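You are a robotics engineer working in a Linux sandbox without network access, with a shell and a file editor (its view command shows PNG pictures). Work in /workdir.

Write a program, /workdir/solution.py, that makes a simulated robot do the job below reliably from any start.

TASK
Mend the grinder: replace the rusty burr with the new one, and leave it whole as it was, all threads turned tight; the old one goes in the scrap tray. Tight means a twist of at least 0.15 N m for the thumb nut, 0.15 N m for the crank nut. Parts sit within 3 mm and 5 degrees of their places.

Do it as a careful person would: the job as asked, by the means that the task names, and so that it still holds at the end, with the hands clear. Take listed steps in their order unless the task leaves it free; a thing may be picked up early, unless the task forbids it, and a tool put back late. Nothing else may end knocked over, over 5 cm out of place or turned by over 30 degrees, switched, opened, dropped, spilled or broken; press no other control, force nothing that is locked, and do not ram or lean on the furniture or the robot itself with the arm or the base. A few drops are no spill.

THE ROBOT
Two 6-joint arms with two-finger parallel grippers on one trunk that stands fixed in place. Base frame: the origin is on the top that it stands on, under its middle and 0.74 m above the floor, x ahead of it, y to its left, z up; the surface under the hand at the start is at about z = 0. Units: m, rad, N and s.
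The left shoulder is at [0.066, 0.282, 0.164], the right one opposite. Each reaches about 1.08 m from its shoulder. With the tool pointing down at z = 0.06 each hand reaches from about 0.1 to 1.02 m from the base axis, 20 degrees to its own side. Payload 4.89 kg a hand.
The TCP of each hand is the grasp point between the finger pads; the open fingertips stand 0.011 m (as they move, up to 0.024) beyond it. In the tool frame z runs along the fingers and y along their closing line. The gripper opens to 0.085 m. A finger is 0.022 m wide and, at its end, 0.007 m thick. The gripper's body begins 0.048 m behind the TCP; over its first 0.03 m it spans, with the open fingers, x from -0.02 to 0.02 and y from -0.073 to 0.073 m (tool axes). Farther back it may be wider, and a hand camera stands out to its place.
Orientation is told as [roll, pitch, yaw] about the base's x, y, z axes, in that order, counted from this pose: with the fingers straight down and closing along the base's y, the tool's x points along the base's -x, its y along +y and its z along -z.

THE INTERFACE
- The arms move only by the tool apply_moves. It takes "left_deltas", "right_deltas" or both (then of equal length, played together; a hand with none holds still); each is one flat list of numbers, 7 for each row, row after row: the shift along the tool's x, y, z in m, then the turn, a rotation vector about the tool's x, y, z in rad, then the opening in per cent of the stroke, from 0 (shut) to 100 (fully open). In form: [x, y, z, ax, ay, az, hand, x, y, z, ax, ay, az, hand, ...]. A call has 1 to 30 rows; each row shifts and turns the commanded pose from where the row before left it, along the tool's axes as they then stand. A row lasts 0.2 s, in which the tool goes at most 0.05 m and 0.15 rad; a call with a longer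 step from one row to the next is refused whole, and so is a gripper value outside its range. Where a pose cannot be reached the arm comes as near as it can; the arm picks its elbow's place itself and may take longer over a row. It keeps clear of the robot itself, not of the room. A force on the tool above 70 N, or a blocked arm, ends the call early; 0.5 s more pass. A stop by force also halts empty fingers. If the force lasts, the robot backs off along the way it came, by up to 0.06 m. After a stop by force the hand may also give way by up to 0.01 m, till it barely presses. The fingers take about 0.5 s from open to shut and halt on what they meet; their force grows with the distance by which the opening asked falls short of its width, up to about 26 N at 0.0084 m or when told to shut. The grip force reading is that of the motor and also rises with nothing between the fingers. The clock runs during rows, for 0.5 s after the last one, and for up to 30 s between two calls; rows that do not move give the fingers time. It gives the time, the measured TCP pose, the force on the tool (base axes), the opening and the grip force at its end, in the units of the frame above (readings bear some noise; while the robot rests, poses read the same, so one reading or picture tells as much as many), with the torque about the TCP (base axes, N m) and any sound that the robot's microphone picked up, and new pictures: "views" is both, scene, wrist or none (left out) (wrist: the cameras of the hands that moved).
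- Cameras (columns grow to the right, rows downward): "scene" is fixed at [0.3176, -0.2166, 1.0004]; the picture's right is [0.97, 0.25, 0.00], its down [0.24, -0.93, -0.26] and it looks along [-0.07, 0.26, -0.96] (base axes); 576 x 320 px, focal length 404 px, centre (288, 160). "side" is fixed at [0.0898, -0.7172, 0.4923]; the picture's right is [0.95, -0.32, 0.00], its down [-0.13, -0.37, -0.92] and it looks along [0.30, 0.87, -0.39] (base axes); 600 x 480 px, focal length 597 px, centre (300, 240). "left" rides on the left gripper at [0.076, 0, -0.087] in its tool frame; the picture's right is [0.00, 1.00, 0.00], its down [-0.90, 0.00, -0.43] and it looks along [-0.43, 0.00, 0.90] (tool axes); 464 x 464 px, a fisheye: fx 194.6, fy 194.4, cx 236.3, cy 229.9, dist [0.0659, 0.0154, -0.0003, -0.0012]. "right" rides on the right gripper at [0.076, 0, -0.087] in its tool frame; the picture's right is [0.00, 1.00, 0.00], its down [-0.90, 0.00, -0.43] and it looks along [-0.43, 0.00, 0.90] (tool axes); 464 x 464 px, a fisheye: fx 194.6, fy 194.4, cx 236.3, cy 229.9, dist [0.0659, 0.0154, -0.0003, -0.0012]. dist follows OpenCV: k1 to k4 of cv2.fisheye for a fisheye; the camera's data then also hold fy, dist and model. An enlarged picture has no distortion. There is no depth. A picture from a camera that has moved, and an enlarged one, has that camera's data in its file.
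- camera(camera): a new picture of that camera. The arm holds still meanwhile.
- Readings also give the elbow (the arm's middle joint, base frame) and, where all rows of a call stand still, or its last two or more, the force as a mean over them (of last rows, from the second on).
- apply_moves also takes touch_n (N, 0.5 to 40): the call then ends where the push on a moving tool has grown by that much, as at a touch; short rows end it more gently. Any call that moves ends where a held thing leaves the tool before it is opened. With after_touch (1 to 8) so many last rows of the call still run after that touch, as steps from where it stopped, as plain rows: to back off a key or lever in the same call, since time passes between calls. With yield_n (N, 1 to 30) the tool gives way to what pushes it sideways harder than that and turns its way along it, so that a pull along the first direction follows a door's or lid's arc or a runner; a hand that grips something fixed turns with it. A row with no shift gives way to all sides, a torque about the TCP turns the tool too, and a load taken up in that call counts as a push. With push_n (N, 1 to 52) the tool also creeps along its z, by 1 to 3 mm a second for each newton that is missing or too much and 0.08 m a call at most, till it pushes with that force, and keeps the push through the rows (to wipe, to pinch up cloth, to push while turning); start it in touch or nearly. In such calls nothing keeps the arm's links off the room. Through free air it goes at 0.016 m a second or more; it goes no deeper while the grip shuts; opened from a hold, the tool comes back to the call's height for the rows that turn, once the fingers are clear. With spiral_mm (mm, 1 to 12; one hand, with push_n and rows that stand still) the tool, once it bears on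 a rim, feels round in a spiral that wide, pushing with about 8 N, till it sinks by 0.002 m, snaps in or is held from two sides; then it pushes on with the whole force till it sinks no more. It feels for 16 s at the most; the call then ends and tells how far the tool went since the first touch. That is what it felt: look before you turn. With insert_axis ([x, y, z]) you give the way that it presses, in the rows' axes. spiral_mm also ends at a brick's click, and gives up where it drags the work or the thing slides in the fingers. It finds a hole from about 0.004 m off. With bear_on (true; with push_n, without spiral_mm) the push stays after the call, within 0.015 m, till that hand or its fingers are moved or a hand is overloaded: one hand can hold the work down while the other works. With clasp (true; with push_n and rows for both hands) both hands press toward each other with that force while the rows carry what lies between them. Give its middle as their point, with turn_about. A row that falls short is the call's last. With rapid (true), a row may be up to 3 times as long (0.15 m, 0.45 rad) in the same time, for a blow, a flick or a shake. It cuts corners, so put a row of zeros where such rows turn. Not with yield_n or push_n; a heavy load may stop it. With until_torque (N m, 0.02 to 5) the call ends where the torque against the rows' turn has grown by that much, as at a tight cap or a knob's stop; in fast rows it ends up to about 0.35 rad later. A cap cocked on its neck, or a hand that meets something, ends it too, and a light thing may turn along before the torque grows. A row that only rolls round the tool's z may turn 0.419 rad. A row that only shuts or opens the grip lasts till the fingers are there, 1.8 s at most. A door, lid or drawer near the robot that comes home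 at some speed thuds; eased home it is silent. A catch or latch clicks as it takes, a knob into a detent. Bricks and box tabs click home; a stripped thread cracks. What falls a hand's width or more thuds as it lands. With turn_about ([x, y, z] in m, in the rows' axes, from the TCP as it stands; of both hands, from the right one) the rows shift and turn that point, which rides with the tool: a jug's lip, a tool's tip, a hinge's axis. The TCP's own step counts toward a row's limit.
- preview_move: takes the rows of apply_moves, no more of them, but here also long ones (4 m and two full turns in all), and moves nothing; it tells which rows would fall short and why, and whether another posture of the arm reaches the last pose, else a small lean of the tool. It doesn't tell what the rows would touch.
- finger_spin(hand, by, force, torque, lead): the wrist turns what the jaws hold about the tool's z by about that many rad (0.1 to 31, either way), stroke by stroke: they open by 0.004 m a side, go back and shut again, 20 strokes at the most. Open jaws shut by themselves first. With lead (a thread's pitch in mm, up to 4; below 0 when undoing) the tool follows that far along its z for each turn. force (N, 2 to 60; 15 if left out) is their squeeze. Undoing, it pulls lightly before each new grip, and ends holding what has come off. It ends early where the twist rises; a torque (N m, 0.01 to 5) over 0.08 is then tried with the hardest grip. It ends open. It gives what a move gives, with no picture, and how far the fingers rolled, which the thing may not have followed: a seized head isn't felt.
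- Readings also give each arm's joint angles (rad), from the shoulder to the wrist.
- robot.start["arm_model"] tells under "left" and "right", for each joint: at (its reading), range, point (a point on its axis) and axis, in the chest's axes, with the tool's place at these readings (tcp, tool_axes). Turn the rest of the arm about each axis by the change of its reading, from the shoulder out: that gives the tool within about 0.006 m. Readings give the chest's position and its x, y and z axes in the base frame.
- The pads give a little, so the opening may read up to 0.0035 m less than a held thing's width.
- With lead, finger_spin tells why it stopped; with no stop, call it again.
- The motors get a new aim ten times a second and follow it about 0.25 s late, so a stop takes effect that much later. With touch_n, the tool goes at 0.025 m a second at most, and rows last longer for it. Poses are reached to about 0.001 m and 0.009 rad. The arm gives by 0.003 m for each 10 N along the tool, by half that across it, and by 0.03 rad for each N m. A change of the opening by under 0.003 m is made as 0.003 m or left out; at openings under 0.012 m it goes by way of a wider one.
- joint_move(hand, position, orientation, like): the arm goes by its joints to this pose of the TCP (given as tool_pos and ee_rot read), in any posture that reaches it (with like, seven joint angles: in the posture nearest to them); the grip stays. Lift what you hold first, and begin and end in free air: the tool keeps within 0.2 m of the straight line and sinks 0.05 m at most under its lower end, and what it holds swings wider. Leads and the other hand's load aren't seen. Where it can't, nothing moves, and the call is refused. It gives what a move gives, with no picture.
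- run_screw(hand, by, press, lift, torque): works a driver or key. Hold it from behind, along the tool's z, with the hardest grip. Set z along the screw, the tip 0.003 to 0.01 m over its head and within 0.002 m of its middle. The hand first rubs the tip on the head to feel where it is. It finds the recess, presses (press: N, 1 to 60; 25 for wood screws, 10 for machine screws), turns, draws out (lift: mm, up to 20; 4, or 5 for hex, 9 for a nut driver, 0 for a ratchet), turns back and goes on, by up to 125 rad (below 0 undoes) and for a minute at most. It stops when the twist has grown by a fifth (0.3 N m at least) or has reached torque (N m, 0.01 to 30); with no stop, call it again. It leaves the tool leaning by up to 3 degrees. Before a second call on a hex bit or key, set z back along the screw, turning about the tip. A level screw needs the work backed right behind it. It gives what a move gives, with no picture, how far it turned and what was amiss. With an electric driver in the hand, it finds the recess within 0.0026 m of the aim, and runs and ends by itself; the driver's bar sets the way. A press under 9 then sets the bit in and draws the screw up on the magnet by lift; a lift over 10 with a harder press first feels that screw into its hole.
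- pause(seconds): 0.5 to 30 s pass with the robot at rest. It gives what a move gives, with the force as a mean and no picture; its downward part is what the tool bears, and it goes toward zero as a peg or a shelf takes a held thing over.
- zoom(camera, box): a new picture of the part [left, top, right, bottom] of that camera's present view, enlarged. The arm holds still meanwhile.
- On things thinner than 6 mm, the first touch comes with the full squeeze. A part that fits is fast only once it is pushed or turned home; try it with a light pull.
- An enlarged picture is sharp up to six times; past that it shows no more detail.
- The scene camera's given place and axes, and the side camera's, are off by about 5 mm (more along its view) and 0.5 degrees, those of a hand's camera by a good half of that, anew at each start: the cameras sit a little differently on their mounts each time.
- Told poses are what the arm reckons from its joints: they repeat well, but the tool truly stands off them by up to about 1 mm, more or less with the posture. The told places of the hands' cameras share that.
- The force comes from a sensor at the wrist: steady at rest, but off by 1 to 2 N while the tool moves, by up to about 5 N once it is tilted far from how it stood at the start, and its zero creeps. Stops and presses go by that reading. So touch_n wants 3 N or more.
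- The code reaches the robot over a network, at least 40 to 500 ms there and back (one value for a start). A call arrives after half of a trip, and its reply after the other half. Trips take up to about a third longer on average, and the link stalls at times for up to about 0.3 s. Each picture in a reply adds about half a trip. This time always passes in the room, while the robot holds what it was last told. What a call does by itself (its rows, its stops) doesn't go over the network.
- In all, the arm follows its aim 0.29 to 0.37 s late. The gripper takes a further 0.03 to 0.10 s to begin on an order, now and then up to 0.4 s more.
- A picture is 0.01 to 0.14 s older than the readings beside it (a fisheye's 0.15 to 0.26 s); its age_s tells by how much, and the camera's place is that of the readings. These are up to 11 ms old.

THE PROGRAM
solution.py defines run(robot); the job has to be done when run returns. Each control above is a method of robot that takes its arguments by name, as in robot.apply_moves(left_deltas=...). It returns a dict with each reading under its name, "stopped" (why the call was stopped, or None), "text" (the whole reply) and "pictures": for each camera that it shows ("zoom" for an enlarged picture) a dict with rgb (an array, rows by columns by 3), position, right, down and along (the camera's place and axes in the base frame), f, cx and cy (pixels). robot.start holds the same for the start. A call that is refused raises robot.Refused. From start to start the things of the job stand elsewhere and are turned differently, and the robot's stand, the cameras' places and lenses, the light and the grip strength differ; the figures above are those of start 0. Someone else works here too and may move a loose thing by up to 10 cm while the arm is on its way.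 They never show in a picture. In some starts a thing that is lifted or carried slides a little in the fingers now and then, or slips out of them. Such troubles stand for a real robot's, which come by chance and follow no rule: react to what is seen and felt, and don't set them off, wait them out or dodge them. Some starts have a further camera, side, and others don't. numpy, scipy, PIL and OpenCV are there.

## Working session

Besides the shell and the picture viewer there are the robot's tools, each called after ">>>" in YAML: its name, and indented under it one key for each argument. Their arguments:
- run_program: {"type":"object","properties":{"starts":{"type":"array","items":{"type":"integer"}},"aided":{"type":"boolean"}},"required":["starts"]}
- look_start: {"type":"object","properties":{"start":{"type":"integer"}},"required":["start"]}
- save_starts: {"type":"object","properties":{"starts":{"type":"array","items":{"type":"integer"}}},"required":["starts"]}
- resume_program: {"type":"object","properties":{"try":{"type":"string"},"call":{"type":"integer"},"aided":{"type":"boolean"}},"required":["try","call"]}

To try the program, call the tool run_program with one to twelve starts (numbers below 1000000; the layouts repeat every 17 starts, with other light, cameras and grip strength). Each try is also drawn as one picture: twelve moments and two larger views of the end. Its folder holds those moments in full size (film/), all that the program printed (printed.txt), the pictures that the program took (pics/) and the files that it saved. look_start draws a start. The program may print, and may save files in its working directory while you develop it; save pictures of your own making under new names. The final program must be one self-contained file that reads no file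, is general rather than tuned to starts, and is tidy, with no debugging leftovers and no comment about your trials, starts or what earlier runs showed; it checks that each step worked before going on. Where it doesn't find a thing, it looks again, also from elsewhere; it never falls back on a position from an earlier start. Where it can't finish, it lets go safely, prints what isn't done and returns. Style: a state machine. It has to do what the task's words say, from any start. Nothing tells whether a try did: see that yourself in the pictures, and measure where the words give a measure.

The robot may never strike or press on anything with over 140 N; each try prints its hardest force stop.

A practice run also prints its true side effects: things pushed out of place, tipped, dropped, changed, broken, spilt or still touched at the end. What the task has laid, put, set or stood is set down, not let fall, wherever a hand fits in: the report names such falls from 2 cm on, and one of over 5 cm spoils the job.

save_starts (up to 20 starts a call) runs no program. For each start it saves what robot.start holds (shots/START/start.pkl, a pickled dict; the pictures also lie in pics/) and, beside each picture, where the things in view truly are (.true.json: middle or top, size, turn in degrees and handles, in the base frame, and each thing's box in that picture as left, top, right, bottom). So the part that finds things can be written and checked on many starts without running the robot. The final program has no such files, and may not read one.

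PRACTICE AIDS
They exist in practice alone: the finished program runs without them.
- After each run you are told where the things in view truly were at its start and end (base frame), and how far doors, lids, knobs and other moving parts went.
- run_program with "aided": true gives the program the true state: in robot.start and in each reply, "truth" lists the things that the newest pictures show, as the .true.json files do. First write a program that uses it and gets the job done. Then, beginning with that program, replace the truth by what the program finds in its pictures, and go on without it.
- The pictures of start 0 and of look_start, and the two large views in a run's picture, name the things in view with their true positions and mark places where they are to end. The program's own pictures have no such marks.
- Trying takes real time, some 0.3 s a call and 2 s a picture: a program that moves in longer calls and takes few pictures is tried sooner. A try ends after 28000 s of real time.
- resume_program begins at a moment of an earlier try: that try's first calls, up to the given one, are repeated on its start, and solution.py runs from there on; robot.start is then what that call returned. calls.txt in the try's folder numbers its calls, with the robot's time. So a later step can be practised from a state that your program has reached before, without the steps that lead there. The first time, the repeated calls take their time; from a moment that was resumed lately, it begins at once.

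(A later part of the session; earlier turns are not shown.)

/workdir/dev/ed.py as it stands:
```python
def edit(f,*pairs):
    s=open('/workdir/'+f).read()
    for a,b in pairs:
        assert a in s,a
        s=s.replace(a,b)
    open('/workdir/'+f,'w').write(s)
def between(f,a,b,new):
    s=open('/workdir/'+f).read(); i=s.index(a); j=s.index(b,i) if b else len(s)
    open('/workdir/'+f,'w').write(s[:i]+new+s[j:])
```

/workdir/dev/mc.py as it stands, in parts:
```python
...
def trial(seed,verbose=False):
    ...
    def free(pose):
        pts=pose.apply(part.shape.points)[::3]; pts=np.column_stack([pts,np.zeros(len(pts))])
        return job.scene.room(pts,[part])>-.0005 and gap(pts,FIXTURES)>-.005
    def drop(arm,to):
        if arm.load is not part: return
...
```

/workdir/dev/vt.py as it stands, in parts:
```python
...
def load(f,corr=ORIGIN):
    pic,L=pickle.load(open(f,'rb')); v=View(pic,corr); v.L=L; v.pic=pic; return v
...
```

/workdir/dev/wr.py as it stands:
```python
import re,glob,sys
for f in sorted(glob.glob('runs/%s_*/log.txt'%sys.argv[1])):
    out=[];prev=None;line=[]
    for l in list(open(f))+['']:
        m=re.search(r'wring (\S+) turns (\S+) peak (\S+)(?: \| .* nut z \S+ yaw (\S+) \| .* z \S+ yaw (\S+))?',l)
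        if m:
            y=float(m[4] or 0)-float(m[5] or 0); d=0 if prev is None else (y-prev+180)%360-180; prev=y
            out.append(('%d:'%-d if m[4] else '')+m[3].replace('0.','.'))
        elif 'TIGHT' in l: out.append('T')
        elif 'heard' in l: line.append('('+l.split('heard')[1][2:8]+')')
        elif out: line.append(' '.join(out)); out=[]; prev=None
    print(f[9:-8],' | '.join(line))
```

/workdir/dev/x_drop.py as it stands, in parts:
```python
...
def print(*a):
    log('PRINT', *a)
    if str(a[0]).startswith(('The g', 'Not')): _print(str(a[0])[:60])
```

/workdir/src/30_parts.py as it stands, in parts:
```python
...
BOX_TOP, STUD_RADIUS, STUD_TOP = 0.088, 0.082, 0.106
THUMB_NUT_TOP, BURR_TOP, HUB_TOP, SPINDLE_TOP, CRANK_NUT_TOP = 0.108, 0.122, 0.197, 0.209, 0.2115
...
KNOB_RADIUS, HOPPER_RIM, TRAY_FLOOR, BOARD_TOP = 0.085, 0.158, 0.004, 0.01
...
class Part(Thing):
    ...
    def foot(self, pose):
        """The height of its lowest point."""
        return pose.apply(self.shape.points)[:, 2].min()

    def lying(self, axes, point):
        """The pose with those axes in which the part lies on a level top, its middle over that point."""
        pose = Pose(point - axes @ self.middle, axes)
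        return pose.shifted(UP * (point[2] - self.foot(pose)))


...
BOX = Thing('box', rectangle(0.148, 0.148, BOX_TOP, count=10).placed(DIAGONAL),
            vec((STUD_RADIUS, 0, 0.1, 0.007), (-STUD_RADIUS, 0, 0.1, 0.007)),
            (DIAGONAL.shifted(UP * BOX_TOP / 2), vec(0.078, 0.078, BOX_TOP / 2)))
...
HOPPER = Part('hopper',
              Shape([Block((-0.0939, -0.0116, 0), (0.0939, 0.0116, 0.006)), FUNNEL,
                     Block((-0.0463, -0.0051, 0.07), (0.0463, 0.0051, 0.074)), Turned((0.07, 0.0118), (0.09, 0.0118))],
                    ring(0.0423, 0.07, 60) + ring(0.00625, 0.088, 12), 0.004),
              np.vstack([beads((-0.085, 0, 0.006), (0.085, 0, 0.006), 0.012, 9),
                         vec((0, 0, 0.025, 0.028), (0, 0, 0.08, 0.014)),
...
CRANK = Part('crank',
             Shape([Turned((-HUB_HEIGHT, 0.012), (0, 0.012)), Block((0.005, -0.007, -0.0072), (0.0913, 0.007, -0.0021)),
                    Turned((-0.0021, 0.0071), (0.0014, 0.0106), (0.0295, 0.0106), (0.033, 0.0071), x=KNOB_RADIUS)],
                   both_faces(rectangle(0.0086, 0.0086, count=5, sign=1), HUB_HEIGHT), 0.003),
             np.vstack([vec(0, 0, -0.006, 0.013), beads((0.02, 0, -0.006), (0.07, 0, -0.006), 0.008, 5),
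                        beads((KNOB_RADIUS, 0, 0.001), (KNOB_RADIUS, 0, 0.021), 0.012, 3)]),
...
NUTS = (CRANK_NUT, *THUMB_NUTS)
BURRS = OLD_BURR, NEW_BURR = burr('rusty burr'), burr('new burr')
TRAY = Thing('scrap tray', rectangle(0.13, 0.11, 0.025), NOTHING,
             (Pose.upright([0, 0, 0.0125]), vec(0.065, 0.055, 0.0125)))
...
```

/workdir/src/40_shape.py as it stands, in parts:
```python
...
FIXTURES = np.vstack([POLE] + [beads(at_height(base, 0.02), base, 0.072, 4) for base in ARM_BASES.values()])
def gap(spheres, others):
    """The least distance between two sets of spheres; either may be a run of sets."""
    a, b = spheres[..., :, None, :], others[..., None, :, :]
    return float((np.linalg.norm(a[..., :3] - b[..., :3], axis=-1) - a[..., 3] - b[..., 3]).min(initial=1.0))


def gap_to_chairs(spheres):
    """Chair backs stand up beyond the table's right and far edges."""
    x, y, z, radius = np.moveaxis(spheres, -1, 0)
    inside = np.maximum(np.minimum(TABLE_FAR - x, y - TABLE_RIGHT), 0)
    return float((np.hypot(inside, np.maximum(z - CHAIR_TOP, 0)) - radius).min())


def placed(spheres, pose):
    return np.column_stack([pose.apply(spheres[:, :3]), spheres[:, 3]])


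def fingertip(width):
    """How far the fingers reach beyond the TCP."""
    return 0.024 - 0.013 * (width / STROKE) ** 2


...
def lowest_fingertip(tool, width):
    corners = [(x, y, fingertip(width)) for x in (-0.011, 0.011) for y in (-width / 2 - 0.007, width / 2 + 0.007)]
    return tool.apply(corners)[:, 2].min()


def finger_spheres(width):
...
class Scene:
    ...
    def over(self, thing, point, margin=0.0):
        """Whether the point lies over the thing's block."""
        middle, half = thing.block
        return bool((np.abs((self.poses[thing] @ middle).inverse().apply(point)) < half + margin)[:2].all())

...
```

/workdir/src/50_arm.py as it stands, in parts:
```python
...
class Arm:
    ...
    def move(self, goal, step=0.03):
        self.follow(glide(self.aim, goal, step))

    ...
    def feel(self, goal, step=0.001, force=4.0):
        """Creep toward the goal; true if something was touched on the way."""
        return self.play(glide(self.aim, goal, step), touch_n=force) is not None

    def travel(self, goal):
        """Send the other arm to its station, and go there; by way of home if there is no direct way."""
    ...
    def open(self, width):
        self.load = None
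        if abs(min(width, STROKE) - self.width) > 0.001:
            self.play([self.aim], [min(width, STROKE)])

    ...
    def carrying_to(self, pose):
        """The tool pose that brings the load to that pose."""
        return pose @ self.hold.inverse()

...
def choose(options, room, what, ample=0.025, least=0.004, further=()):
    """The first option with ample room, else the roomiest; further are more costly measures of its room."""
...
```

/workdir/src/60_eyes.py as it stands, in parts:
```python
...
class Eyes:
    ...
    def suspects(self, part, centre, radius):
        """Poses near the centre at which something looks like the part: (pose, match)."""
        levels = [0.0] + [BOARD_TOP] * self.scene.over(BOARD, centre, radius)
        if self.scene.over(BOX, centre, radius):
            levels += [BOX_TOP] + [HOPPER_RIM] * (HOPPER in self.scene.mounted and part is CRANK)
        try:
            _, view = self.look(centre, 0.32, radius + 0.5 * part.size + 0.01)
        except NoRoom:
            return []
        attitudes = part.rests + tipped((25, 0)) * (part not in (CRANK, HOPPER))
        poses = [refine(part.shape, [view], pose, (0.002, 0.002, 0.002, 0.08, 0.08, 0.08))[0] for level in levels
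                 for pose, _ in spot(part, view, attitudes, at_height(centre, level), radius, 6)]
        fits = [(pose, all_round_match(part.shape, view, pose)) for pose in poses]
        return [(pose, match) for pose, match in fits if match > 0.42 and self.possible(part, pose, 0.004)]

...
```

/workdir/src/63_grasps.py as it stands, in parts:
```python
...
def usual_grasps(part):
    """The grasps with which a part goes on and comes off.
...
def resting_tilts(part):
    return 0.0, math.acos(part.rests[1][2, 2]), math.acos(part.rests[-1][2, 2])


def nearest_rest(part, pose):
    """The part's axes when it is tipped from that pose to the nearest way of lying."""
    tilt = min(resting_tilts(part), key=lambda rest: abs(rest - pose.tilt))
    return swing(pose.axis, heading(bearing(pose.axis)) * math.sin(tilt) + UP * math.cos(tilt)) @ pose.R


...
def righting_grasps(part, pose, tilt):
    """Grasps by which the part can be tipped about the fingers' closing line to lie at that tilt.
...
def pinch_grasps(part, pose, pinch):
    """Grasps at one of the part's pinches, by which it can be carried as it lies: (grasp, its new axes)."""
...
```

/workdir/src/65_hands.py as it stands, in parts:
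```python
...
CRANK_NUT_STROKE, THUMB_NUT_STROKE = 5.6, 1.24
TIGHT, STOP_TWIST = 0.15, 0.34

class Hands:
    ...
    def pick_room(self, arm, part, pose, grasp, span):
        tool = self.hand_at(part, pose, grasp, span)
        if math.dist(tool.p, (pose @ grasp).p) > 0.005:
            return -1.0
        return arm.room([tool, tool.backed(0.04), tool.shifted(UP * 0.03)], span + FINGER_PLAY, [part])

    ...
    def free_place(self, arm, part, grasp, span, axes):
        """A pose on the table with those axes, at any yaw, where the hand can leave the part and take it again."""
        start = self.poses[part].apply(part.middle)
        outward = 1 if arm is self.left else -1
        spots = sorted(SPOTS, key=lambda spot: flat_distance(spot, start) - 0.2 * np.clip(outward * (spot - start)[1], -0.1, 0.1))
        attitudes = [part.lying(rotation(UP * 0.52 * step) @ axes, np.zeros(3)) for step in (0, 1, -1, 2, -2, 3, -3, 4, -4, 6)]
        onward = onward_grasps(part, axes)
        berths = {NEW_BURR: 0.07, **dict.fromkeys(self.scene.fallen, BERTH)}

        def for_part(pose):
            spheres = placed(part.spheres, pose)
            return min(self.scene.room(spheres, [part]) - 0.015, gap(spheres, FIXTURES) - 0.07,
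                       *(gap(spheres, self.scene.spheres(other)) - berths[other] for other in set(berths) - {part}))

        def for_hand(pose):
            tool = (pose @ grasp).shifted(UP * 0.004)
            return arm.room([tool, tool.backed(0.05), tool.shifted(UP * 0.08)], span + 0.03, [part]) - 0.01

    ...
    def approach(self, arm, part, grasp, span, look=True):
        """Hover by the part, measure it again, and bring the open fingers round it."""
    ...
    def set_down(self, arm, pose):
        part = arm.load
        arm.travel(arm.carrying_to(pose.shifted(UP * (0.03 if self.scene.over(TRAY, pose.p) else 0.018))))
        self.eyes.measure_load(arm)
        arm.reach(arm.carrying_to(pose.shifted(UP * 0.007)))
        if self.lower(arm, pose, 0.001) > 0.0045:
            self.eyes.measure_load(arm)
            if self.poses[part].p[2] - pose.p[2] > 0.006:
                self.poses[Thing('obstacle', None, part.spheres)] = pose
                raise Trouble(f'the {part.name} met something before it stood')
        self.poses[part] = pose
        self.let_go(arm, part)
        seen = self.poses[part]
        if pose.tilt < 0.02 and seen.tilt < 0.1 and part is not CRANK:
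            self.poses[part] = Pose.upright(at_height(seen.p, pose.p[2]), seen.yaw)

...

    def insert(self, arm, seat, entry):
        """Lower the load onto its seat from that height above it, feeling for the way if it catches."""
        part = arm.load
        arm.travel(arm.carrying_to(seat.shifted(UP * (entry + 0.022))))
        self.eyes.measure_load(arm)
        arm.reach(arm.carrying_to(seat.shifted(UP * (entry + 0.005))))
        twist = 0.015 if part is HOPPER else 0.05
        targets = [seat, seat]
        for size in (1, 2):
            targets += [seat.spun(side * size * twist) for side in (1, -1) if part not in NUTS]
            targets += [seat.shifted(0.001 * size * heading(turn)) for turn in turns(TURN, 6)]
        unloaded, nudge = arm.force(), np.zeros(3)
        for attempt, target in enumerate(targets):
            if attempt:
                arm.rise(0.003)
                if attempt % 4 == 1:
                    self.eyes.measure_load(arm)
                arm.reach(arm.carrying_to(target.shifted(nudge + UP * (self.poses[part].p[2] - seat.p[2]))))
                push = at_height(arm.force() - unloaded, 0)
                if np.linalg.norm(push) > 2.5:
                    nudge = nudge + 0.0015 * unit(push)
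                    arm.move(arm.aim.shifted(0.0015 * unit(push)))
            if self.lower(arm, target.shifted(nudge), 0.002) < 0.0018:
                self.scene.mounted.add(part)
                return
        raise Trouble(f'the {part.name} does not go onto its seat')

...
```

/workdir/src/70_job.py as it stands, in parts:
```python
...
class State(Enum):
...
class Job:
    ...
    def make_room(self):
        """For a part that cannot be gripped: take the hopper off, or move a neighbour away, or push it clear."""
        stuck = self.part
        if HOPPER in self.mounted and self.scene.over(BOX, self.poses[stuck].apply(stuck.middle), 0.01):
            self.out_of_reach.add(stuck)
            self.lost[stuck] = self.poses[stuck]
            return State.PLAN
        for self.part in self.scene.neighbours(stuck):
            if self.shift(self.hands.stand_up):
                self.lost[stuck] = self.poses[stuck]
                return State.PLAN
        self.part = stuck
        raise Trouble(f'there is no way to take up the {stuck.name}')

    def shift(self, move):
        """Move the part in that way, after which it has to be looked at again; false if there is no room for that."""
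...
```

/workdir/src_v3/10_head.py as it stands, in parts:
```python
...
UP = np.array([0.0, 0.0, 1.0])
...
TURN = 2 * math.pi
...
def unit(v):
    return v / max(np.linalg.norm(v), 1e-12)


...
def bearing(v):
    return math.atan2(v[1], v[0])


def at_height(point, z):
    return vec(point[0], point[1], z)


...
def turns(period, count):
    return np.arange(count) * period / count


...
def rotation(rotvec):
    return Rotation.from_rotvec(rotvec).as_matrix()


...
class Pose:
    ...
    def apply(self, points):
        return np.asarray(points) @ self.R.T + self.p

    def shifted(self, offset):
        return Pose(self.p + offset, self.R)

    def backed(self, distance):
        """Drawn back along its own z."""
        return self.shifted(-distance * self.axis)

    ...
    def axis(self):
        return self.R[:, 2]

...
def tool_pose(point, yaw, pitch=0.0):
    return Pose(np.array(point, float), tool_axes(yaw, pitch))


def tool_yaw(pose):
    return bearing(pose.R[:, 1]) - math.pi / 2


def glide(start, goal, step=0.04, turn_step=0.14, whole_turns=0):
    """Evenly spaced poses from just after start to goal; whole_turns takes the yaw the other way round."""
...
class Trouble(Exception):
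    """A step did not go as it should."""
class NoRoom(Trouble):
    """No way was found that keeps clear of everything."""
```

View /workdir/tmp/a.png

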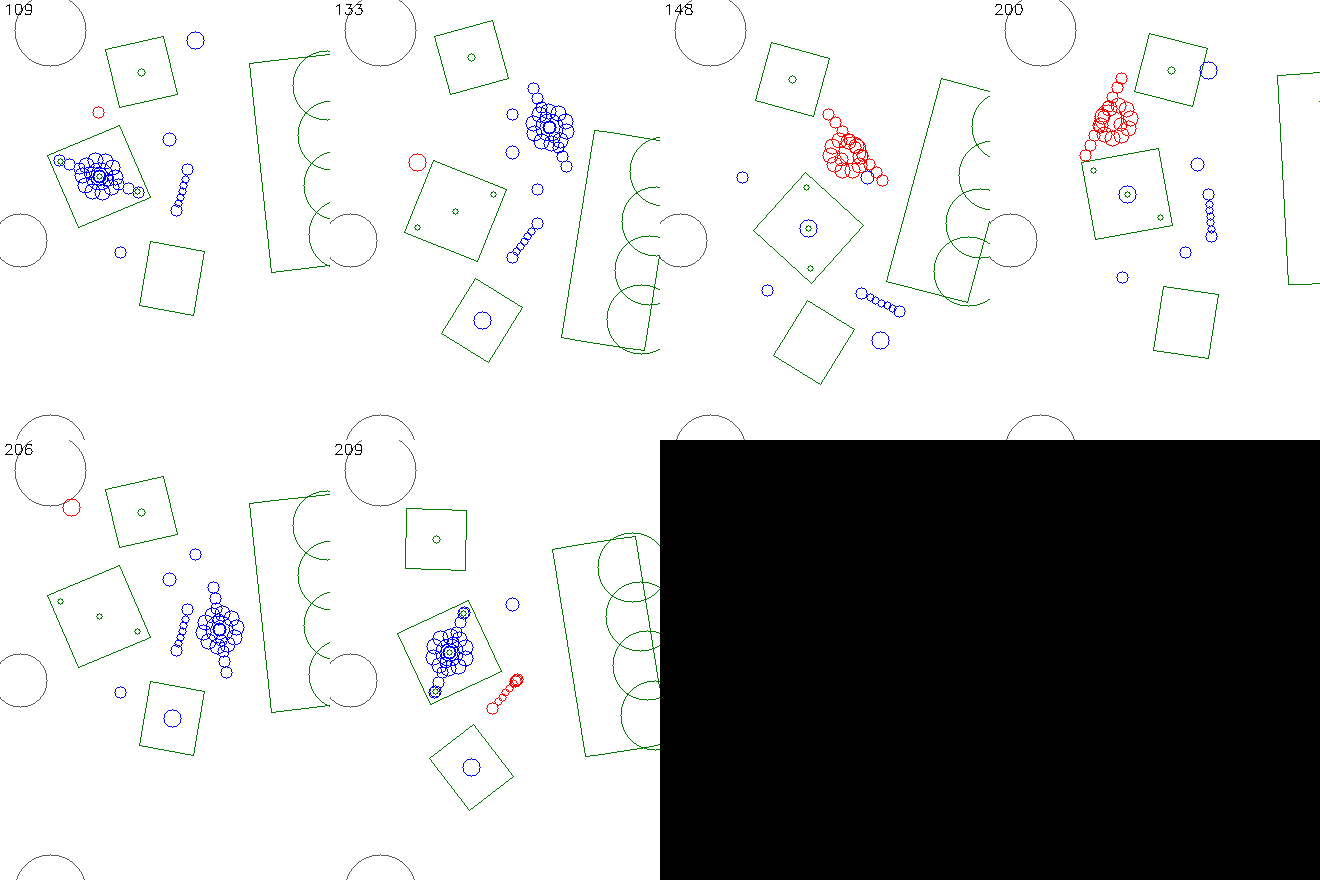

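```bash
cd /workdir && cat > dev/mcwhy.py <<'E'
import sys; S=sys.argv[1]; sys.argv=['x','0','0']+sys.argv[2:]; exec(open('/workdir/dev/mc.py').read().split("if __name__=='__main__':\n    for seed")[0])
for seed in map(int,S.split(',')):
    job=trial(seed); part=job.part; pose=job.poses[part]; h=job.hands
    print('  refused',[len(a.refused) for a in job.arms])
    for name,span,G in [('tilt %.1f'%t,part.handle[-1],righting_grasps(part,pose,t)) for t in resting_tilts(part)]+[('pinch',p[-1],pinch_grasps(part,pose,p)) for p in part.pinches]:
        O=[(a,g,ax) for g,ax in G for a in job.arms if h.pick_room(a,part,pose,g,span)>.003]; why=[]
        for a,g,ax in O[:3]:
            try: h.free_place(a,part,g,span,ax); h.approach(a,part,g,span); why.append('ok')
            except Trouble as e: why.append(str(e)[-28:])
        print('  ',name,len(G),len(O),why)
E
OMP_NUM_THREADS=1 python3 dev/mcwhy.py 109,133,148,200 | cut -c1-200
```

```text
109 L9 BAD thumb nut 0 at [0.157 0.255 0.007] tilt 180 SMSMSMSMSM tr 5 29s ['MAKE_ROOM: there is no way to take up the second thumb nut']
  refused [0, 0]
   tilt 0.0 0 0 []
   tilt 1.6 24 0 []
   tilt 3.1 264 0 []
   pinch 0 0 []
133 L8 BAD new burr 0 at [0.131 0.154 0.015] tilt 106 SMSMSMSM tr 5 11s ['MAKE_ROOM: there is no way to take up the new burr']
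  refused [0, 0]
   tilt 0.0 4 0 []
   tilt 1.9 34 0 []
   tilt 3.1 14 0 []
   pinch 14 0 []
148 L1 BAD hopper 0 at [0.337 0.172 0.045] tilt 150 SMSMSMSMSMSM tr 5 37s ['MAKE_ROOM: there is no way to take up the hopper']
  refused [0, 0]
   tilt 0.0 0 0 []
   tilt 1.3 11 0 []
   tilt 2.6 11 0 []
200 L0 BAD hopper 0 at [0.205 0.239 0.045] tilt 150 SMSMSMSM tr 5 11s ['MAKE_ROOM: there is no way to take up the hopper']
  refused [0, 0]
   tilt 0.0 0 0 []
   tilt 1.3 9 0 []
   tilt 2.6 9 0 []
```

```bash
cd /workdir && python3 - <<'E'
exec(open('dev/ed.py').read())
edit('src/65_hands.py',
('''        berths = {NEW_BURR''','''        if axes[2, 2] < 0.9 and not onward:
            raise NoRoom(f'the {part.name} cannot be stood up from lying so')
        berths = {NEW_BURR'''),
('TIGHT, STOP_TWIST','NUDGE = 0.05\nTIGHT, STOP_TWIST'),
('''    def insert(self, arm, seat, entry):''','''    def pushes(self, part):
        """Runs of tool poses in which shut fingers push a part toward more room, the most useful first."""
        spheres, pose = self.scene.spheres(part), self.poses[part]

        def room_after(shift, keep_off=0.0):
            moved = spheres + np.append(shift, 0)
            return min(self.scene.room(moved, [part]), gap(moved, FIXTURES) - keep_off, gap_to_chairs(moved) - keep_off)

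        target = pose.apply(part.core if part is CRANK else part.middle) - UP * 0.004
        for way in sorted(map(heading, turns(TURN, 16)), key=lambda way: -room_after(way * NUDGE, 0.1)):
            if min(room_after(way * NUDGE * share) for share in (0.3, 0.6, 1)) < min(room_after(0 * way), 0.004) - 0.002:
                continue
            for pitch, yaw in itertools.product((0, 0.45, -0.45, 0.9), bearing(way) + turns(TURN, 8)):
                tool = tool_pose(target, yaw, pitch).backed(fingertip(0))
                tool = tool.shifted(UP * max(0.0, part.foot(pose) + 0.003 - lowest_fingertip(tool, 0)))
                while gap(placed(finger_spheres(0), tool), spheres) < 0.006:
                    tool = tool.shifted(-0.002 * way)
                yield [tool.backed(0.07), tool.backed(0.035), tool, tool.shifted(way * (NUDGE + 0.006))]

    def nudge(self, part):
        def room(option):
            arm, run = option
            return min(arm.room(run[:-1], 0.0), arm.room(glide(*run[-2:], 0.02), 0.0, [part]))

        arm, (above, _, behind, end) = choose(((arm, run) for run in self.pushes(part) for arm in self.arms), room,
                                              f'way to push the {part.name}', ample=0.008)
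        arm.open(0.0)
        arm.travel(above)
        if arm.feel(behind, step=0.005, force=6):
            raise Trouble(f'the fingers met something at the {part.name}')
        arm.feel(end, step=0.004, force=10)
        arm.move(arm.aim.shifted(0.006 * unit(behind.p - end.p)))
        arm.feel(arm.aim.backed(0.07), step=0.005, force=10)

    def insert(self, arm, seat, entry):'''))
edit('src/70_job.py',
('''        raise Trouble(f'there is no way to take up the {stuck.name}')
''','''        if stuck.foot(self.poses[stuck]) > 0.03 or not self.shift(self.hands.nudge):
            raise Trouble(f'there is no way to take up the {stuck.name}')
        return State.PLAN
'''))
edit('src/60_eyes.py',
('''            levels += [BOX_TOP] + [HOPPER_RIM] * (HOPPER in self.scene.mounted and part is CRANK)
''','''            levels += [BOX_TOP] + [HOPPER_RIM] * (HOPPER in self.scene.mounted and part is CRANK) + [BURR_TOP] * (part in NUTS)
'''))
E
sed -i 's/self.r\[h+._opening.\]=w if w>0 else arm.span\*(not self.empty)/self.r[h+"_opening"]=w if w>0 else arm.span/' dev/dry.py
OMP_NUM_THREADS=1 python3 dev/mcplot.py 109,133,148,200,206,209 | cut -c1-250
```

```text
109 L9 BAD thumb nut 0 at [0.157 0.255 0.007] tilt 180 SMSMSMSMSM tr 5 34s ['MAKE_ROOM: there is no way to take up the second thumb nut']
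133 L8 BAD new burr 0 at [0.131 0.154 0.015] tilt 106 SMSMSMSMSMSMSMSMSMSMSMSMSMSMSMSMSMSMSMSMS tr 1 34s []
148 slow State.MAKE_ROOM crank nut [0.375 0.125 0.014] 0.0 ['<module>', 'trial', 'go', 'step', 'make_room', 'shift', 'stand_up', '<genexpr>', 'righting_grasps', 'handle_grasp', 'lowest_fingertip', '_amin']
200 L0 BAD hopper 0 at [0.205 0.239 0.045] tilt 150 SMSMSMSMSMSMSMSMSMSMSMSMSMSMSMSMSMSMSMSMS tr 1 24s []
206 L9 BAD new burr 0 at [0.102 0.345 0.015] tilt 0 SMSMSM tr 5 22s ['PUT_ON: there is no way to grip the new burr', 'MAKE_ROOM: there is no way to take up the new burr']
209 L11 BAD crank 1 at [ 0.306 -0.032  0.038] tilt 160 SMSMSMSMSMSMSMSMSMSMSMSMSMSMSMSMSMSMSMSMS tr 1 28s []
```

```bash
cd /workdir && python3 - <<'E'
exec(open('dev/ed.py').read())
edit('dev/dry.py',('''    return job
def go(''','''    nd,ps=job.hands.nudge,job.hands.pushes; last={}
    def pushes(part):
        for r in ps(part): last['way']=unit(r[-1].p-r[-2].p); yield r
    def nudge(part):
        nd(part); job.true[part]=p=P[part].shifted(last['way']*NUDGE*.9)
        if part is CRANK and p.tilt>2.5: job.true[part]=part.lying(rotation(UP*p.yaw)@part.rests[1],at_height(p.apply(part.middle),0))
    job.hands.pushes=pushes; job.hands.nudge=nudge
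    return job
def go('''))
E
export OMP_NUM_THREADS=1; (timeout 570 python3 dev/mc.py 133,148,200,209,150,151,152,153,154,155,156,157,158,159,160,161,162,163,164,165,166,167,168,169,170,171,172,173,174,175,176,177,178,179,180 0 > tmp/o0.txt 2>&1 & timeout 570 python3 dev/mc.py 210 60 > tmp/o1.txt 2>&1; wait); cat tmp/o0.txt tmp/o1.txt | wc -l; grep -hE "BAD| [SM]*M[SM]* tr|Error|tr [3-9]" tmp/o0.txt tmp/o1.txt | cut -c1-220; tail -qn1 tmp/o0.txt tmp/o1.txt
```

```text
89
133 L8 OK  new burr 0 at [0.131 0.154 0.015] tilt 106 SMS tr 1 14s 
148 L1 OK  hopper 0 at [0.337 0.172 0.045] tilt 150 SMSMSMSS tr 1 23s 
200 L0 OK  hopper 0 at [0.205 0.239 0.045] tilt 150 SMSS tr 1 15s 
209 L11 OK  crank 1 at [ 0.306 -0.032  0.038] tilt 160 SMS tr 1 9s 
152 L11 OK  crank 0 at [ 0.118 -0.083  0.038] tilt 160 SMSS tr 1 13s 
157 L0 OK  crank 1 at [0.484 0.057 0.038] tilt 160 SMSMS tr 1 13s 
158 L7 BAD new burr 0 at [0.216 0.153 0.015] tilt 180 SMSMSMSMSM tr 5 53s ['MAKE_ROOM: there is no way to take up the new burr']
159 L14 OK  usty burr 0 at [ 0.3   -0.087  0.015] tilt 106 SMSS tr 1 14s 
160 L1 BAD thumb nut 0 at [0.123 0.16  0.007] tilt 180 SS tr 5 12s ['   inspect false second thumb nut True', 'LIFT_OFF: the left arm finds no free way', 'RECOVER: the left arm finds no free way']
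162 L9 OK  crank nut 1 at [0.164 0.176 0.095] tilt 0 SM tr 1 21s 
164 L9 BAD crank nut 0 at [0.173 0.234 0.007] tilt 180 SMSMSMSM tr 5 22s ['MAKE_ROOM: there is no way to take up the crank nut']
165 L9 BAD thumb nut 1 at [0.144 0.269 0.012] tilt 90 SMSMSMSM tr 5 23s ['MAKE_ROOM: there is no way to take up the second thumb nut']
167 L13 OK  crank nut 1 at [0.345 0.052 0.102] tilt 90 SM tr 1 15s 
168 L6 OK  crank 0 at [ 0.51  -0.022  0.038] tilt 160 SMSS tr 1 10s 
175 L12 BAD thumb nut 0 at [0.116 0.361 0.012] tilt 90 SMSMSMSM tr 5 17s ['MAKE_ROOM: there is no way to take up the second thumb nut']
180 L4 OK  hopper 1 at [ 0.367 -0.075  0.045] tilt 150 SMSMSMSMSMSMSMSS tr 1 22s 
214 L0 OK  crank nut 0 at [0.218 0.055 0.102] tilt 90 SM tr 1 8s 
217 L12 BAD new burr 0 at [0.211 0.245 0.015] tilt 106 SMSMSMSMSM tr 5 20s ['MAKE_ROOM: there is no way to take up the new burr']
226 L15 OK  hopper 1 at [0.336 0.163 0.133] tilt 150 SS tr 3 12s ['PUT_ON: the right arm finds no free way']
231 L3 BAD thumb nut 0 at [ 0.321 -0.249  0.012] tilt 90 SMSMSMSMSM tr 5 13s ['MAKE_ROOM: there is no way to take up the second thumb nut']
236 L9 BAD usty burr 0 at [0.256 0.157 0.015] tilt 106 SMSMSM tr 5 30s ['MAKE_ROOM: the left arm finds no free way', 'RECOVER: the left arm finds no free way']
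238 L11 OK  thumb nut 0 at [ 0.367 -0.144  0.007] tilt 180 SSMS tr 1 12s 
245 L16 OK  thumb nut 0 at [0.541 0.23  0.012] tilt 90 SMSS tr 1 13s 
251 L1 OK  thumb nut 1 at [0.027 0.282 0.007] tilt 180 S tr 3 11s ['STAND_UP: the left arm finds no free way', 'RECOVER: the left arm finds no free way']
257 L12 OK  usty burr 0 at [ 0.373 -0.009  0.015] tilt 106 SMSMS tr 1 10s 
180 L4 OK  hopper 1 at [ 0.367 -0.075  0.045] tilt 150 SMSMSMSMSMSMSMSS tr 1 22s 
263 L14 OK  thumb nut 0 at [ 0.307 -0.034  0.007] tilt 0 S tr 2 6s ['FIT_THUMB_NUT: there is no way to grip the first thumb nut']
```

```bash
cd /workdir && OMP_NUM_THREADS=1 python3 dev/mcplot.py 158,160,164,165,175,217,231,236 | cut -c1-100 | wc -l
```

```text
8
```

View /workdir/tmp/a.png

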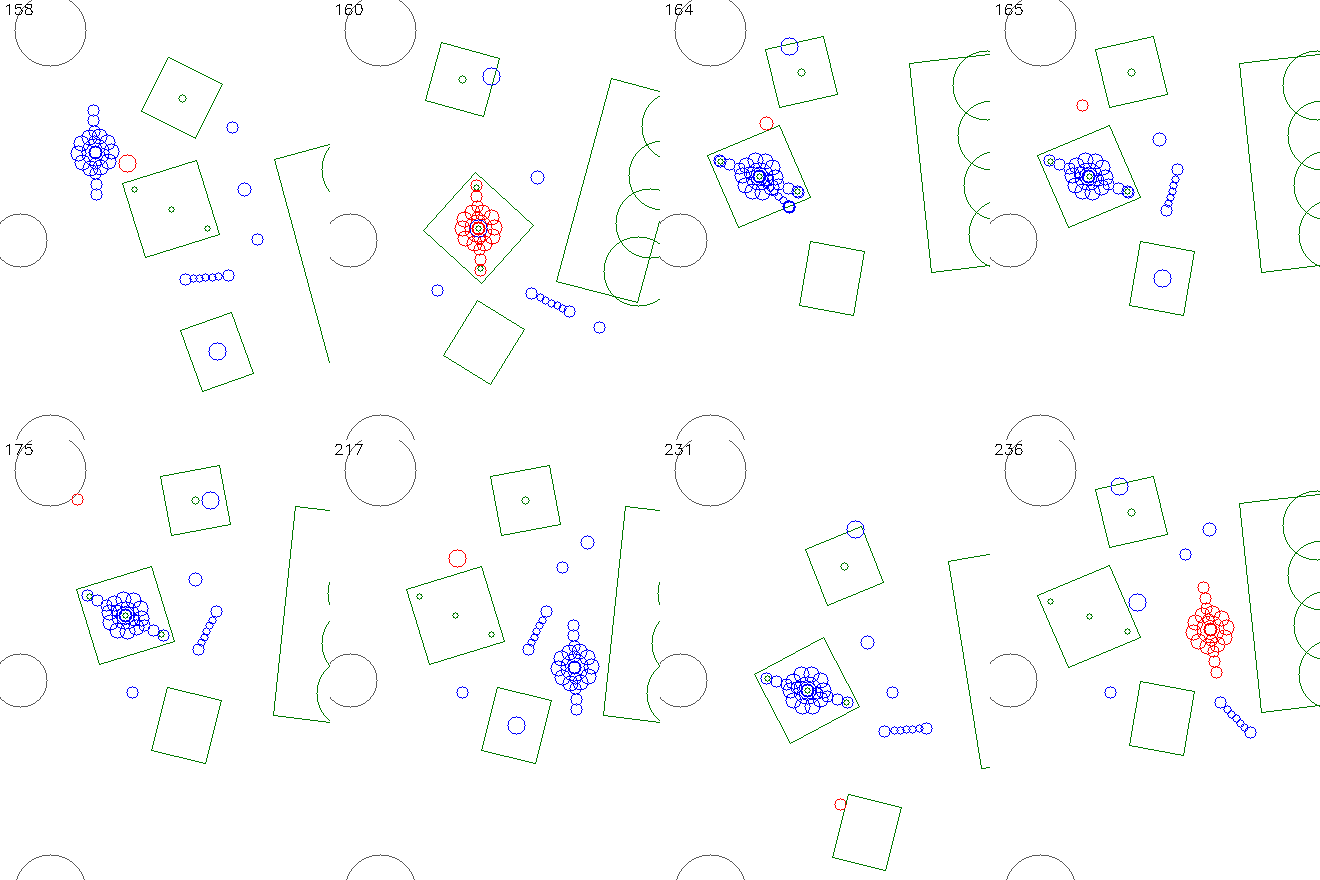

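```bash
cd /workdir && cat > dev/mcroute.py <<'E'
import sys; S=sys.argv[1]; sys.argv=['x','0','0']+sys.argv[2:]; exec(open('/workdir/dev/mc.py').read().split("if __name__=='__main__':\n    for seed")[0])
_route=Arm.route; seen=set()
def route(self,a,b):
    try: return _route(self,a,b)
    except NoRoom:
        k=(*a.p.round(2),*b.p.round(2))
        if k not in seen:
            seen.add(k)
            d=lambda p:'%s y%.1f lean%.1f up:%s'%(p.p.round(3),tool_yaw(p),math.acos(-p.axis[2]*.999999),[int(1000*self.room([p.shifted(UP*z)],working=False)) for z in (0,.03,.06,.1,.15,.2,.25,.3)])
            print(' ',self.side,self.load and self.load.name,d(a),'->',d(b),file=sys.stderr)
        raise
Arm.route=route
for seed in map(int,S.split(',')): trial(seed)
E
OMP_NUM_THREADS=1 python3 dev/mcroute.py 160,236,251,226,105 2>&1 | cut -c1-230
```

```text
  right second thumb nut [0.123 0.154 0.042] y1.5 lean0.7 up:[9, 8, 11, 8, 8, 8, 10, 11] -> [ 0.419 -0.226  0.037] y-0.0 lean0.9 up:[13, 43, 65, 61, 70, 83, 102, 121]
  left None [ 0.473 -0.218  0.046] y-2.1 lean0.9 up:[25, 30, 31, 21, -13, -1000, -1000, -1000] -> [0.42 0.42 0.4 ] y0.0 lean0.0 up:[92, 92, 92, 92, 92, 92, 85, -1000]
  left None [ 0.473 -0.218  0.046] y-2.1 lean0.9 up:[25, 30, 31, 21, -13, -1000, -1000, -1000] -> [ 0.461 -0.241  0.085] y-2.1 lean0.0 up:[36, 40, 29, 23, 24, 23, 10, 15]
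  left None [ 0.473 -0.218  0.046] y-2.1 lean0.9 up:[25, 30, 31, 21, -13, -1000, -1000, -1000] -> [ 0.295 -0.042  0.292] y-1.1 lean0.0 up:[88, 111, 123, 122, 131, 131, 118, 103]
160 L1 BAD thumb nut 0 at [0.123 0.16  0.007] tilt 180 SS tr 5 9s ['   inspect false second thumb nut True', 'LIFT_OFF: the left arm finds no free way', 'RECOVER: the left arm finds no free way']
  left hopper [0.4   0.088 0.045] y-1.6 lean1.2 up:[10, 39, 65, 59, 50, 41, 30, 19] -> [ 0.237 -0.25   0.047] y-0.0 lean1.2 up:[11, 12, -5, -36, -50, -22, -9, 2]
  left hopper [0.42 0.42 0.4 ] y0.0 lean0.0 up:[48, 48, 48, 48, 48, 48, 48, -1000] -> [ 0.237 -0.25   0.047] y-0.0 lean1.2 up:[11, 12, -5, -36, -50, -22, -9, 2]
  left hopper [0.4   0.088 0.061] y-1.6 lean1.2 up:[26, 52, 63, 56, 47, 37, 27, 15] -> [ 0.237 -0.25   0.047] y-0.0 lean1.2 up:[12, 12, -5, -36, -50, -22, -9, -3]
  left hopper [0.4   0.088 0.077] y-1.6 lean1.2 up:[40, 66, 61, 53, 44, 34, 23, 12] -> [ 0.237 -0.25   0.047] y-0.0 lean1.2 up:[12, 12, -5, -36, -50, -22, -9, -8]
  left hopper [0.4   0.088 0.093] y-1.6 lean1.2 up:[54, 63, 58, 51, 41, 31, 20, 8] -> [ 0.237 -0.25   0.047] y-0.0 lean1.2 up:[12, 12, -5, -36, -50, -22, -9, -12]
236 L9 BAD usty burr 0 at [0.256 0.157 0.015] tilt 106 SMSMSM tr 5 20s ['MAKE_ROOM: the left arm finds no free way', 'RECOVER: the left arm finds no free way']
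  left None [-0.053  0.233  0.06 ] y-2.1 lean0.5 up:[36, 63, 73, 74, 73, 73, 74, 75] -> [0.033 0.252 0.058] y-4.5 lean0.7 up:[13, 15, 13, 13, 15, 15, 14, 13]
  left second thumb nut [0.029 0.276 0.042] y-4.5 lean0.7 up:[9, 22, 23, 4, 0, 17, 31, 32] -> [0.081 0.172 0.037] y-3.0 lean0.9 up:[13, 43, 61, 62, 61, 60, 60, 61]
  left second thumb nut [0.029 0.276 0.042] y-4.5 lean0.7 up:[9, 22, 23, 4, 0, 17, 31, 32] -> [0.42 0.42 0.4 ] y0.0 lean0.0 up:[92, 92, 92, 92, 92, 92, 85, -1000]
  left second thumb nut [0.029 0.276 0.058] y-4.5 lean0.7 up:[23, 23, 14, 0, 4, 25, 33, 32] -> [0.094 0.149 0.044] y0.2 lean0.6 up:[11, 31, 30, 30, 31, 30, 29, 30]
  left second thumb nut [0.029 0.276 0.058] y-4.5 lean0.7 up:[23, 23, 14, 0, 4, 25, 33, 32] -> [0.42 0.42 0.4 ] y0.0 lean0.0 up:[92, 92, 92, 92, 92, 92, 85, -1000]
251 L1 OK  thumb nut 1 at [0.027 0.282 0.007] tilt 180 S tr 3 9s ['STAND_UP: the left arm finds no free way', 'RECOVER: the left arm finds no free way']
  right None [0.416 0.07  0.273] y-0.5 lean0.0 up:[77, 96, 120, 155, 155, 147, 134, -1000] -> [0.525 0.325 0.136] y-3.2 lean0.0 up:[26, 29, -1000, -1000, -1000, -1000, -1000, -1000]
  right None [ 0.42 -0.38  0.4 ] y0.0 lean0.0 up:[144, 138, 132, 124, 114, 102, 89, -1000] -> [0.525 0.325 0.136] y-3.2 lean0.0 up:[26, 29, -1000, -1000, -1000, -1000, -1000, -1000]
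  right hopper [0.525 0.325 0.112] y-0.1 lean0.0 up:[10, 34, 27, -1000, -1000, -1000, -1000, -1000] -> [0.349 0.108 0.327] y-3.6 lean0.0 up:[12, 43, 72, 112, 145, 126, -1000, -1000]
  right hopper [0.525 0.325 0.112] y-0.1 lean0.0 up:[10, 34, 27, -1000, -1000, -1000, -1000, -1000] -> [ 0.42 -0.38  0.4 ] y0.0 lean0.0 up:[144, 138, 132, 124, 114, 102, 89, -1000]
226 L15 OK  hopper 1 at [0.336 0.163 0.133] tilt 150 SS tr 3 8s ['PUT_ON: the right arm finds no free way']
  left hopper [ 0.371 -0.086  0.085] y0.8 lean0.8 up:[10, 24, 37, 55, 78, 97, 75, 47] -> [ 0.433 -0.334  0.06 ] y-3.9 lean0.5 up:[11, 41, 50, 41, 4, -27, -52, -39]
  left hopper [0.42 0.42 0.4 ] y0.0 lean0.0 up:[94, 94, 94, 94, 94, 94, 85, -1000] -> [ 0.433 -0.334  0.06 ] y-3.9 lean0.5 up:[11, 41, 50, 41, 4, -27, -52, -39]
105 L4 OK  hopper 1 at [ 0.37  -0.088  0.045] tilt 150 S tr 2 8s ['STAND_UP: the left arm finds no free way']
```

```bash
cd /workdir && python3 - <<'E'
exec(open('dev/ed.py').read())
edit('src/65_hands.py',
('''            return arm.room([tool, tool.backed(0.05), tool.shifted(UP * 0.08)], span + 0.03, [part]) - 0.01''',
 '''            way = [tool, tool.backed(0.05)] + [tool.shifted(UP * z) for z in (0.08, 0.16, 0.24)]
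            return arm.room(way, span + 0.03, [part]) - 0.01'''),
('''        arm.travel(arm.carrying_to(pose.shifted(UP * (0.03 if self.scene.over(TRAY, pose.p) else 0.018))))
''','''        above = arm.carrying_to(pose.shifted(UP * (0.03 if self.scene.over(TRAY, pose.p) else 0.018)))
        try:
            arm.travel(above)
        except NoRoom:
            arm.refused.append(arm.carrying_to(pose))
            raise
'''),
('''        for way in sorted(map(heading, turns(TURN, 16)), key''','''        for way in sorted(map(heading, self.poses[BOX].yaw + turns(TURN, 24)), key'''),
('''            for pitch, yaw in itertools.product((0, 0.45, -0.45, 0.9), bearing(way) + turns(TURN, 8)):
                tool = tool_pose(target, yaw, pitch).backed(fingertip(0))
''','''            for aside, pitch, yaw in itertools.product((0, 0.006, -0.006), (0, 0.45, -0.45, 0.9), turns(TURN, 8)):
                tool = tool_pose(target + aside * np.cross(UP, way), bearing(way) + yaw, pitch).backed(fingertip(0))
'''))
E
export OMP_NUM_THREADS=1; (timeout 570 python3 dev/mc.py 158,160,164,165,175,109 0 > tmp/o0.txt 2>&1 & timeout 570 python3 dev/mc.py 217,231,236,251,226,105,180 0 > tmp/o1.txt 2>&1; wait); cat tmp/o0.txt tmp/o1.txt | cut -c1-200
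```

```text
158 L7 BAD new burr 0 at [0.216 0.153 0.015] tilt 180 SMSMSMSMSM tr 5 41s ['MAKE_ROOM: there is no way to take up the new burr']
160 L1 OK  thumb nut 0 at [0.123 0.16  0.007] tilt 180 SS tr 1 11s 
164 L9 BAD crank nut 0 at [0.173 0.234 0.007] tilt 180 SMSMSMSM tr 5 23s ['MAKE_ROOM: there is no way to take up the crank nut']
165 L9 BAD thumb nut 1 at [0.144 0.269 0.012] tilt 90 SMSMSMSM tr 5 30s ['MAKE_ROOM: there is no way to take up the second thumb nut']
175 L12 BAD thumb nut 0 at [0.116 0.361 0.012] tilt 90 SMSMSMSM tr 5 28s ['MAKE_ROOM: there is no way to take up the second thumb nut']
109 L9 BAD thumb nut 0 at [0.157 0.255 0.007] tilt 180 SMSMSMSMSM tr 5 32s ['MAKE_ROOM: there is no way to take up the second thumb nut']
217 L12 OK  new burr 0 at [0.211 0.245 0.015] tilt 106 SMSMSMSMS tr 3 35s ['STAND_UP: the left arm finds no free way', 'RECOVER: the left arm finds no free way']
231 L3 OK  thumb nut 0 at [ 0.321 -0.249  0.012] tilt 90 SMSMSS tr 1 11s 
236 L9 BAD usty burr 0 at [0.256 0.157 0.015] tilt 106 SMSMSM tr 5 20s ['MAKE_ROOM: the left arm finds no free way', 'RECOVER: the left arm finds no free way', 'RECOVER: there is no free place for the
251 L1 OK  thumb nut 1 at [0.027 0.282 0.007] tilt 180 S tr 3 8s ['STAND_UP: the left arm finds no free way', 'RECOVER: the left arm finds no free way']
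226 L15 OK  hopper 1 at [0.336 0.163 0.133] tilt 150 SS tr 3 8s ['PUT_ON: the right arm finds no free way']
105 L4 OK  hopper 1 at [ 0.37  -0.088  0.045] tilt 150 SS tr 1 8s 
180 L4 OK  hopper 1 at [ 0.367 -0.075  0.045] tilt 150 SMSMSMSMSMSS tr 1 14s 
```

```bash
cd /workdir && python3 - <<'E'
exec(open('dev/ed.py').read())
between('src/65_hands.py','''        ways = itertools.chain(''','''            options = ((arm, grasp, axes)''','''        for span, grasps in all_grasps(part, pose):
''')
open('src/63_grasps.py','a').write('''

def all_grasps(part, pose):
    """The kinds of grasp for a loose part, the most useful first: (span, list of (grasp, its new axes))."""
    if pose.tilt < 0.1 and part not in BURRS:
        yield part.width, [(grasp, nearest_rest(part, pose)) for grasp in usual_grasps(part)]
    for tilt in resting_tilts(part):
        yield part.handle[-1], righting_grasps(part, pose, tilt)
    for pinch in part.pinches:
        yield pinch[-1], pinch_grasps(part, pose, pinch)
''')
E
export OMP_NUM_THREADS=1; (timeout 570 python3 dev/mc.py 158,236,148,$(seq -s, 300 340) 0 > tmp/o0.txt 2>&1 & timeout 570 python3 dev/dry.py $(seq -s, 0 16) > tmp/o1.txt 2>&1; wait); wc -l tmp/o0.txt; grep -hE "BAD|Error|tr [3-9]" tmp/o0.txt | cut -c1-220; tr '\n' ' ' < tmp/o1.txt | sed 's/start/\n/g' | cut -c1-150
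```

```text
44 tmp/o0.txt

 0 The grinder is mended.   calls 932 rows 4020 troubles 0 7s [('l', 'f', np.float64(0.47)), ('r', 'f', np.float64(1.24)), ('l', 's', np.float64(1.24)
 1 The grinder is mended.   calls 927 rows 3917 troubles 0 6s [('l', 'f', np.float64(1.01)), ('r', 'f', np.float64(1.24)), ('l', 's', np.float64(1.24)
 2 The grinder is mended.   calls 922 rows 3860 troubles 0 6s [('l', 'f', np.float64(1.24)), ('l', 's', np.float64(1.24))] 
 3 The grinder is mended.   calls 933 rows 4083 troubles 0 6s [('l', 'f', np.float64(0.85)), ('r', 'f', np.float64(1.24)), ('l', 's', np.float64(1.24)
 4 The grinder is mended.   calls 927 rows 3946 troubles 0 8s [('l', 'f', np.float64(0.46)), ('r', 'f', np.float64(1.24)), ('l', 's', np.float64(1.24)
 5 The grinder is mended.   calls 929 rows 3981 troubles 0 7s [('l', 'f', np.float64(0.62)), ('r', 'f', np.float64(1.24)), ('l', 's', np.float64(1.24)
 6 The grinder is mended.   calls 926 rows 3891 troubles 0 6s [('l', 'f', np.float64(1.01)), ('r', 'f', np.float64(1.24)), ('l', 's', np.float64(1.24)
 7 The grinder is mended.   calls 932 rows 4015 troubles 0 7s [('l', 'f', np.float64(0.54)), ('r', 'f', np.float64(1.24)), ('l', 's', np.float64(1.24)
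 8 The grinder is mended.   calls 1451 rows 4128 troubles 0 11s [('l', 'f', np.float64(1.24)), ('l', 's', np.float64(0.31)), ('r', 's', np.float64(0.3
 9 The grinder is mended.   calls 934 rows 4087 troubles 0 9s [('l', 'f', np.float64(0.7)), ('r', 'f', np.float64(1.24)), ('l', 's', np.float64(1.24))
 10 The grinder is mended.   calls 930 rows 3977 troubles 0 7s [('l', 'f', np.float64(0.46)), ('r', 'f', np.float64(1.24)), ('l', 's', np.float64(1.24
 11 The grinder is mended.   calls 921 rows 3861 troubles 0 6s [('l', 'f', np.float64(1.24)), ('l', 's', np.float64(1.24))] 
 12 The grinder is mended.   calls 930 rows 3959 troubles 0 7s [('l', 'f', np.float64(0.54)), ('r', 'f', np.float64(1.24)), ('l', 's', np.float64(1.24
 13 The grinder is mended.   calls 920 rows 3820 troubles 0 6s [('l', 'f', np.float64(1.24)), ('l', 's', np.float64(1.24))] 
 14 The grinder is mended.   calls 929 rows 3956 troubles 0 6s [('l', 'f', np.float64(0.54)), ('r', 'f', np.float64(1.24)), ('l', 's', np.float64(1.24
 15 The grinder is mended.   calls 930 rows 3969 troubles 0 7s [('l', 'f', np.float64(0.39)), ('r', 'f', np.float64(1.24)), ('l', 's', np.float64(1.24
 16 The grinder is mended.   calls 928 rows 3942 troubles 0 6s [('l', 'f', np.float64(0.46)), ('r', 'f', np.float64(1.24)), ('l', 's', np.float64(1.24
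```

```bash
cd /workdir; for s in 34 35 39 44 46; do echo "## $s"; grep -E 'DROP|PRINT|REJECT' runs/029_start$s/log.txt | cut -c1-150; done; python3 dev/wr.py 029 | cut -c1-150 | head -20; awk 'length>120 {print FILENAME":"FNR": "length}' src/*.py | wc -l; python3 -m pyflakes --version
```

```text
## 34
[193 401s] DROP crank [0.3982 0.0636 0.1954]
[196 408s] PRINT LIFT_OFF: the crank is not in the left fingers
[458 923s] DROP hopper [0.4749 0.1504 0.3107]
[461 930s] PRINT LIFT_OFF: the hopper is not in the left fingers
[632 1236s] DROP new burr [0.4039 0.3296 0.0864]
[635 1241s] PRINT PUT_ON: the new burr is not in the left fingers
[1455 2517s] PRINT The grinder is mended.
## 35
[591 1129s] DROP hopper [0.1132 0.1621 0.352 ]
[594 1134s] PRINT PUT_ON: the hopper is not in the left fingers
[676 1277s] DROP first thumb nut [0.2505 0.1811 0.1826]
[679 1282s] PRINT FIT_THUMB_NUT: the first thumb nut is not in the left fingers
[703 1328s] PRINT FIT_THUMB_NUT: there is no way to grip the first thumb nut
[714 1343s] PRINT STAND_UP: there is no way to take up the first thumb nut
[1252 2171s] DROP crank [0.3629 0.1814 0.1441]
[1255 2175s] PRINT PUT_ON: the crank is not in the left fingers
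[1547 2652s] PRINT The grinder is mended.
## 39
[420 796s] DROP second thumb nut [0.4847 0.1116 0.1815]
[423 802s] PRINT UNDO_THUMB_NUT: the second thumb nut is not in the right fingers
[468 879s] DROP hopper [0.3196 0.1087 0.35  ]
[471 884s] PRINT LIFT_OFF: the hopper is not in the left fingers
[509 948s] DROP hopper [0.2251 0.0504 0.1933]
[512 954s] PRINT LIFT_OFF: the hopper is not in the left fingers
[934 1617s] PRINT FIT_THUMB_NUT: there is no way to grip the second thumb nut
[1475 2410s] PRINT The grinder is mended.
## 44
[532 938s] DROP rusty burr [ 0.3978 -0.1856  0.2056]
[535 944s] PRINT SCRAP_OLD_BURR: the rusty burr is not in the right fingers
[695 1190s] DROP first thumb nut [0.2719 0.0955 0.183 ]
[698 1195s] PRINT FIT_THUMB_NUT: the first thumb nut is not in the left fingers
[722 1233s] PRINT FIT_THUMB_NUT: there is no way to grip the first thumb nut
[1271 1964s] DROP crank nut [0.3014 0.1996 0.1783]
[1274 1968s] PRINT START_CRANK_NUT: the crank nut is not in the left fingers
[1511 2320s] PRINT The grinder is mended.
## 46
[191 377s] DROP crank [0.2295 0.1057 0.273 ]
[194 381s] PRINT LIFT_OFF: the crank is not in the left fingers
[336 632s] DROP first thumb nut [0.1628 0.0227 0.2065]
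[339 638s] PRINT UNDO_THUMB_NUT: the first thumb nut is not in the left fingers
[938 1544s] DROP second thumb nut [0.4106 0.032  0.1826]
[941 1548s] PRINT FIT_THUMB_NUT: the second thumb nut is not in the right fingers
[1449 2269s] PRINT The grinder is mended.
start28 (thud'])
start34 (thud']) | (thud']) | 0:.05 35:.14 14:.36 2:.35 1:.30 | 0:.02 34:.11 18:.34 2:.30 1:.31 | 0:.04 39:.16 39:.12 29:.21 27:.30 26:.34
start35 (thud']) | (thud']) | 0:.04 40:.30 11:.41 1:.39 | 0:.02 38:.19 16:.43 2:.39 3:.45 | 0:.03 40:.24 36:.12 27:.22 28:.30 32:.22
start36 (thud']) | (thud'])
start37 (thud'])
start38 (thud'])
start39 (thud']) | (thud']) | (thud']) | 0:.04 36:.44 2:.43 1:.41 | 0:.04 31:.16 19:.43 2:.45 2:.43 | 0:.04 38:.29 35:.14 29:.23 28:.29 28:.38
start42 (thud']) | 0:.04 41:.30 6:.39 1:.35 | (thud',)
start44 (thud']) | (thud']) | 0:.03 34:.20 17:.37 2:.47 | 0:.02 40:.19 18:.40 1:.41 2:.38 | 0:.03 38:.25 38:.16 39:.23 38:.34 29:.45
start46 0:.03 37:.23 7:.34 1:.29 | (thud']) | 0:.03 38:.18 14:.33 1:.40 2:.30 | 0:.04 39:.20 38:.14 29:.20 27:.27 26:.37
17
python3.13: No module named pyflakes
```

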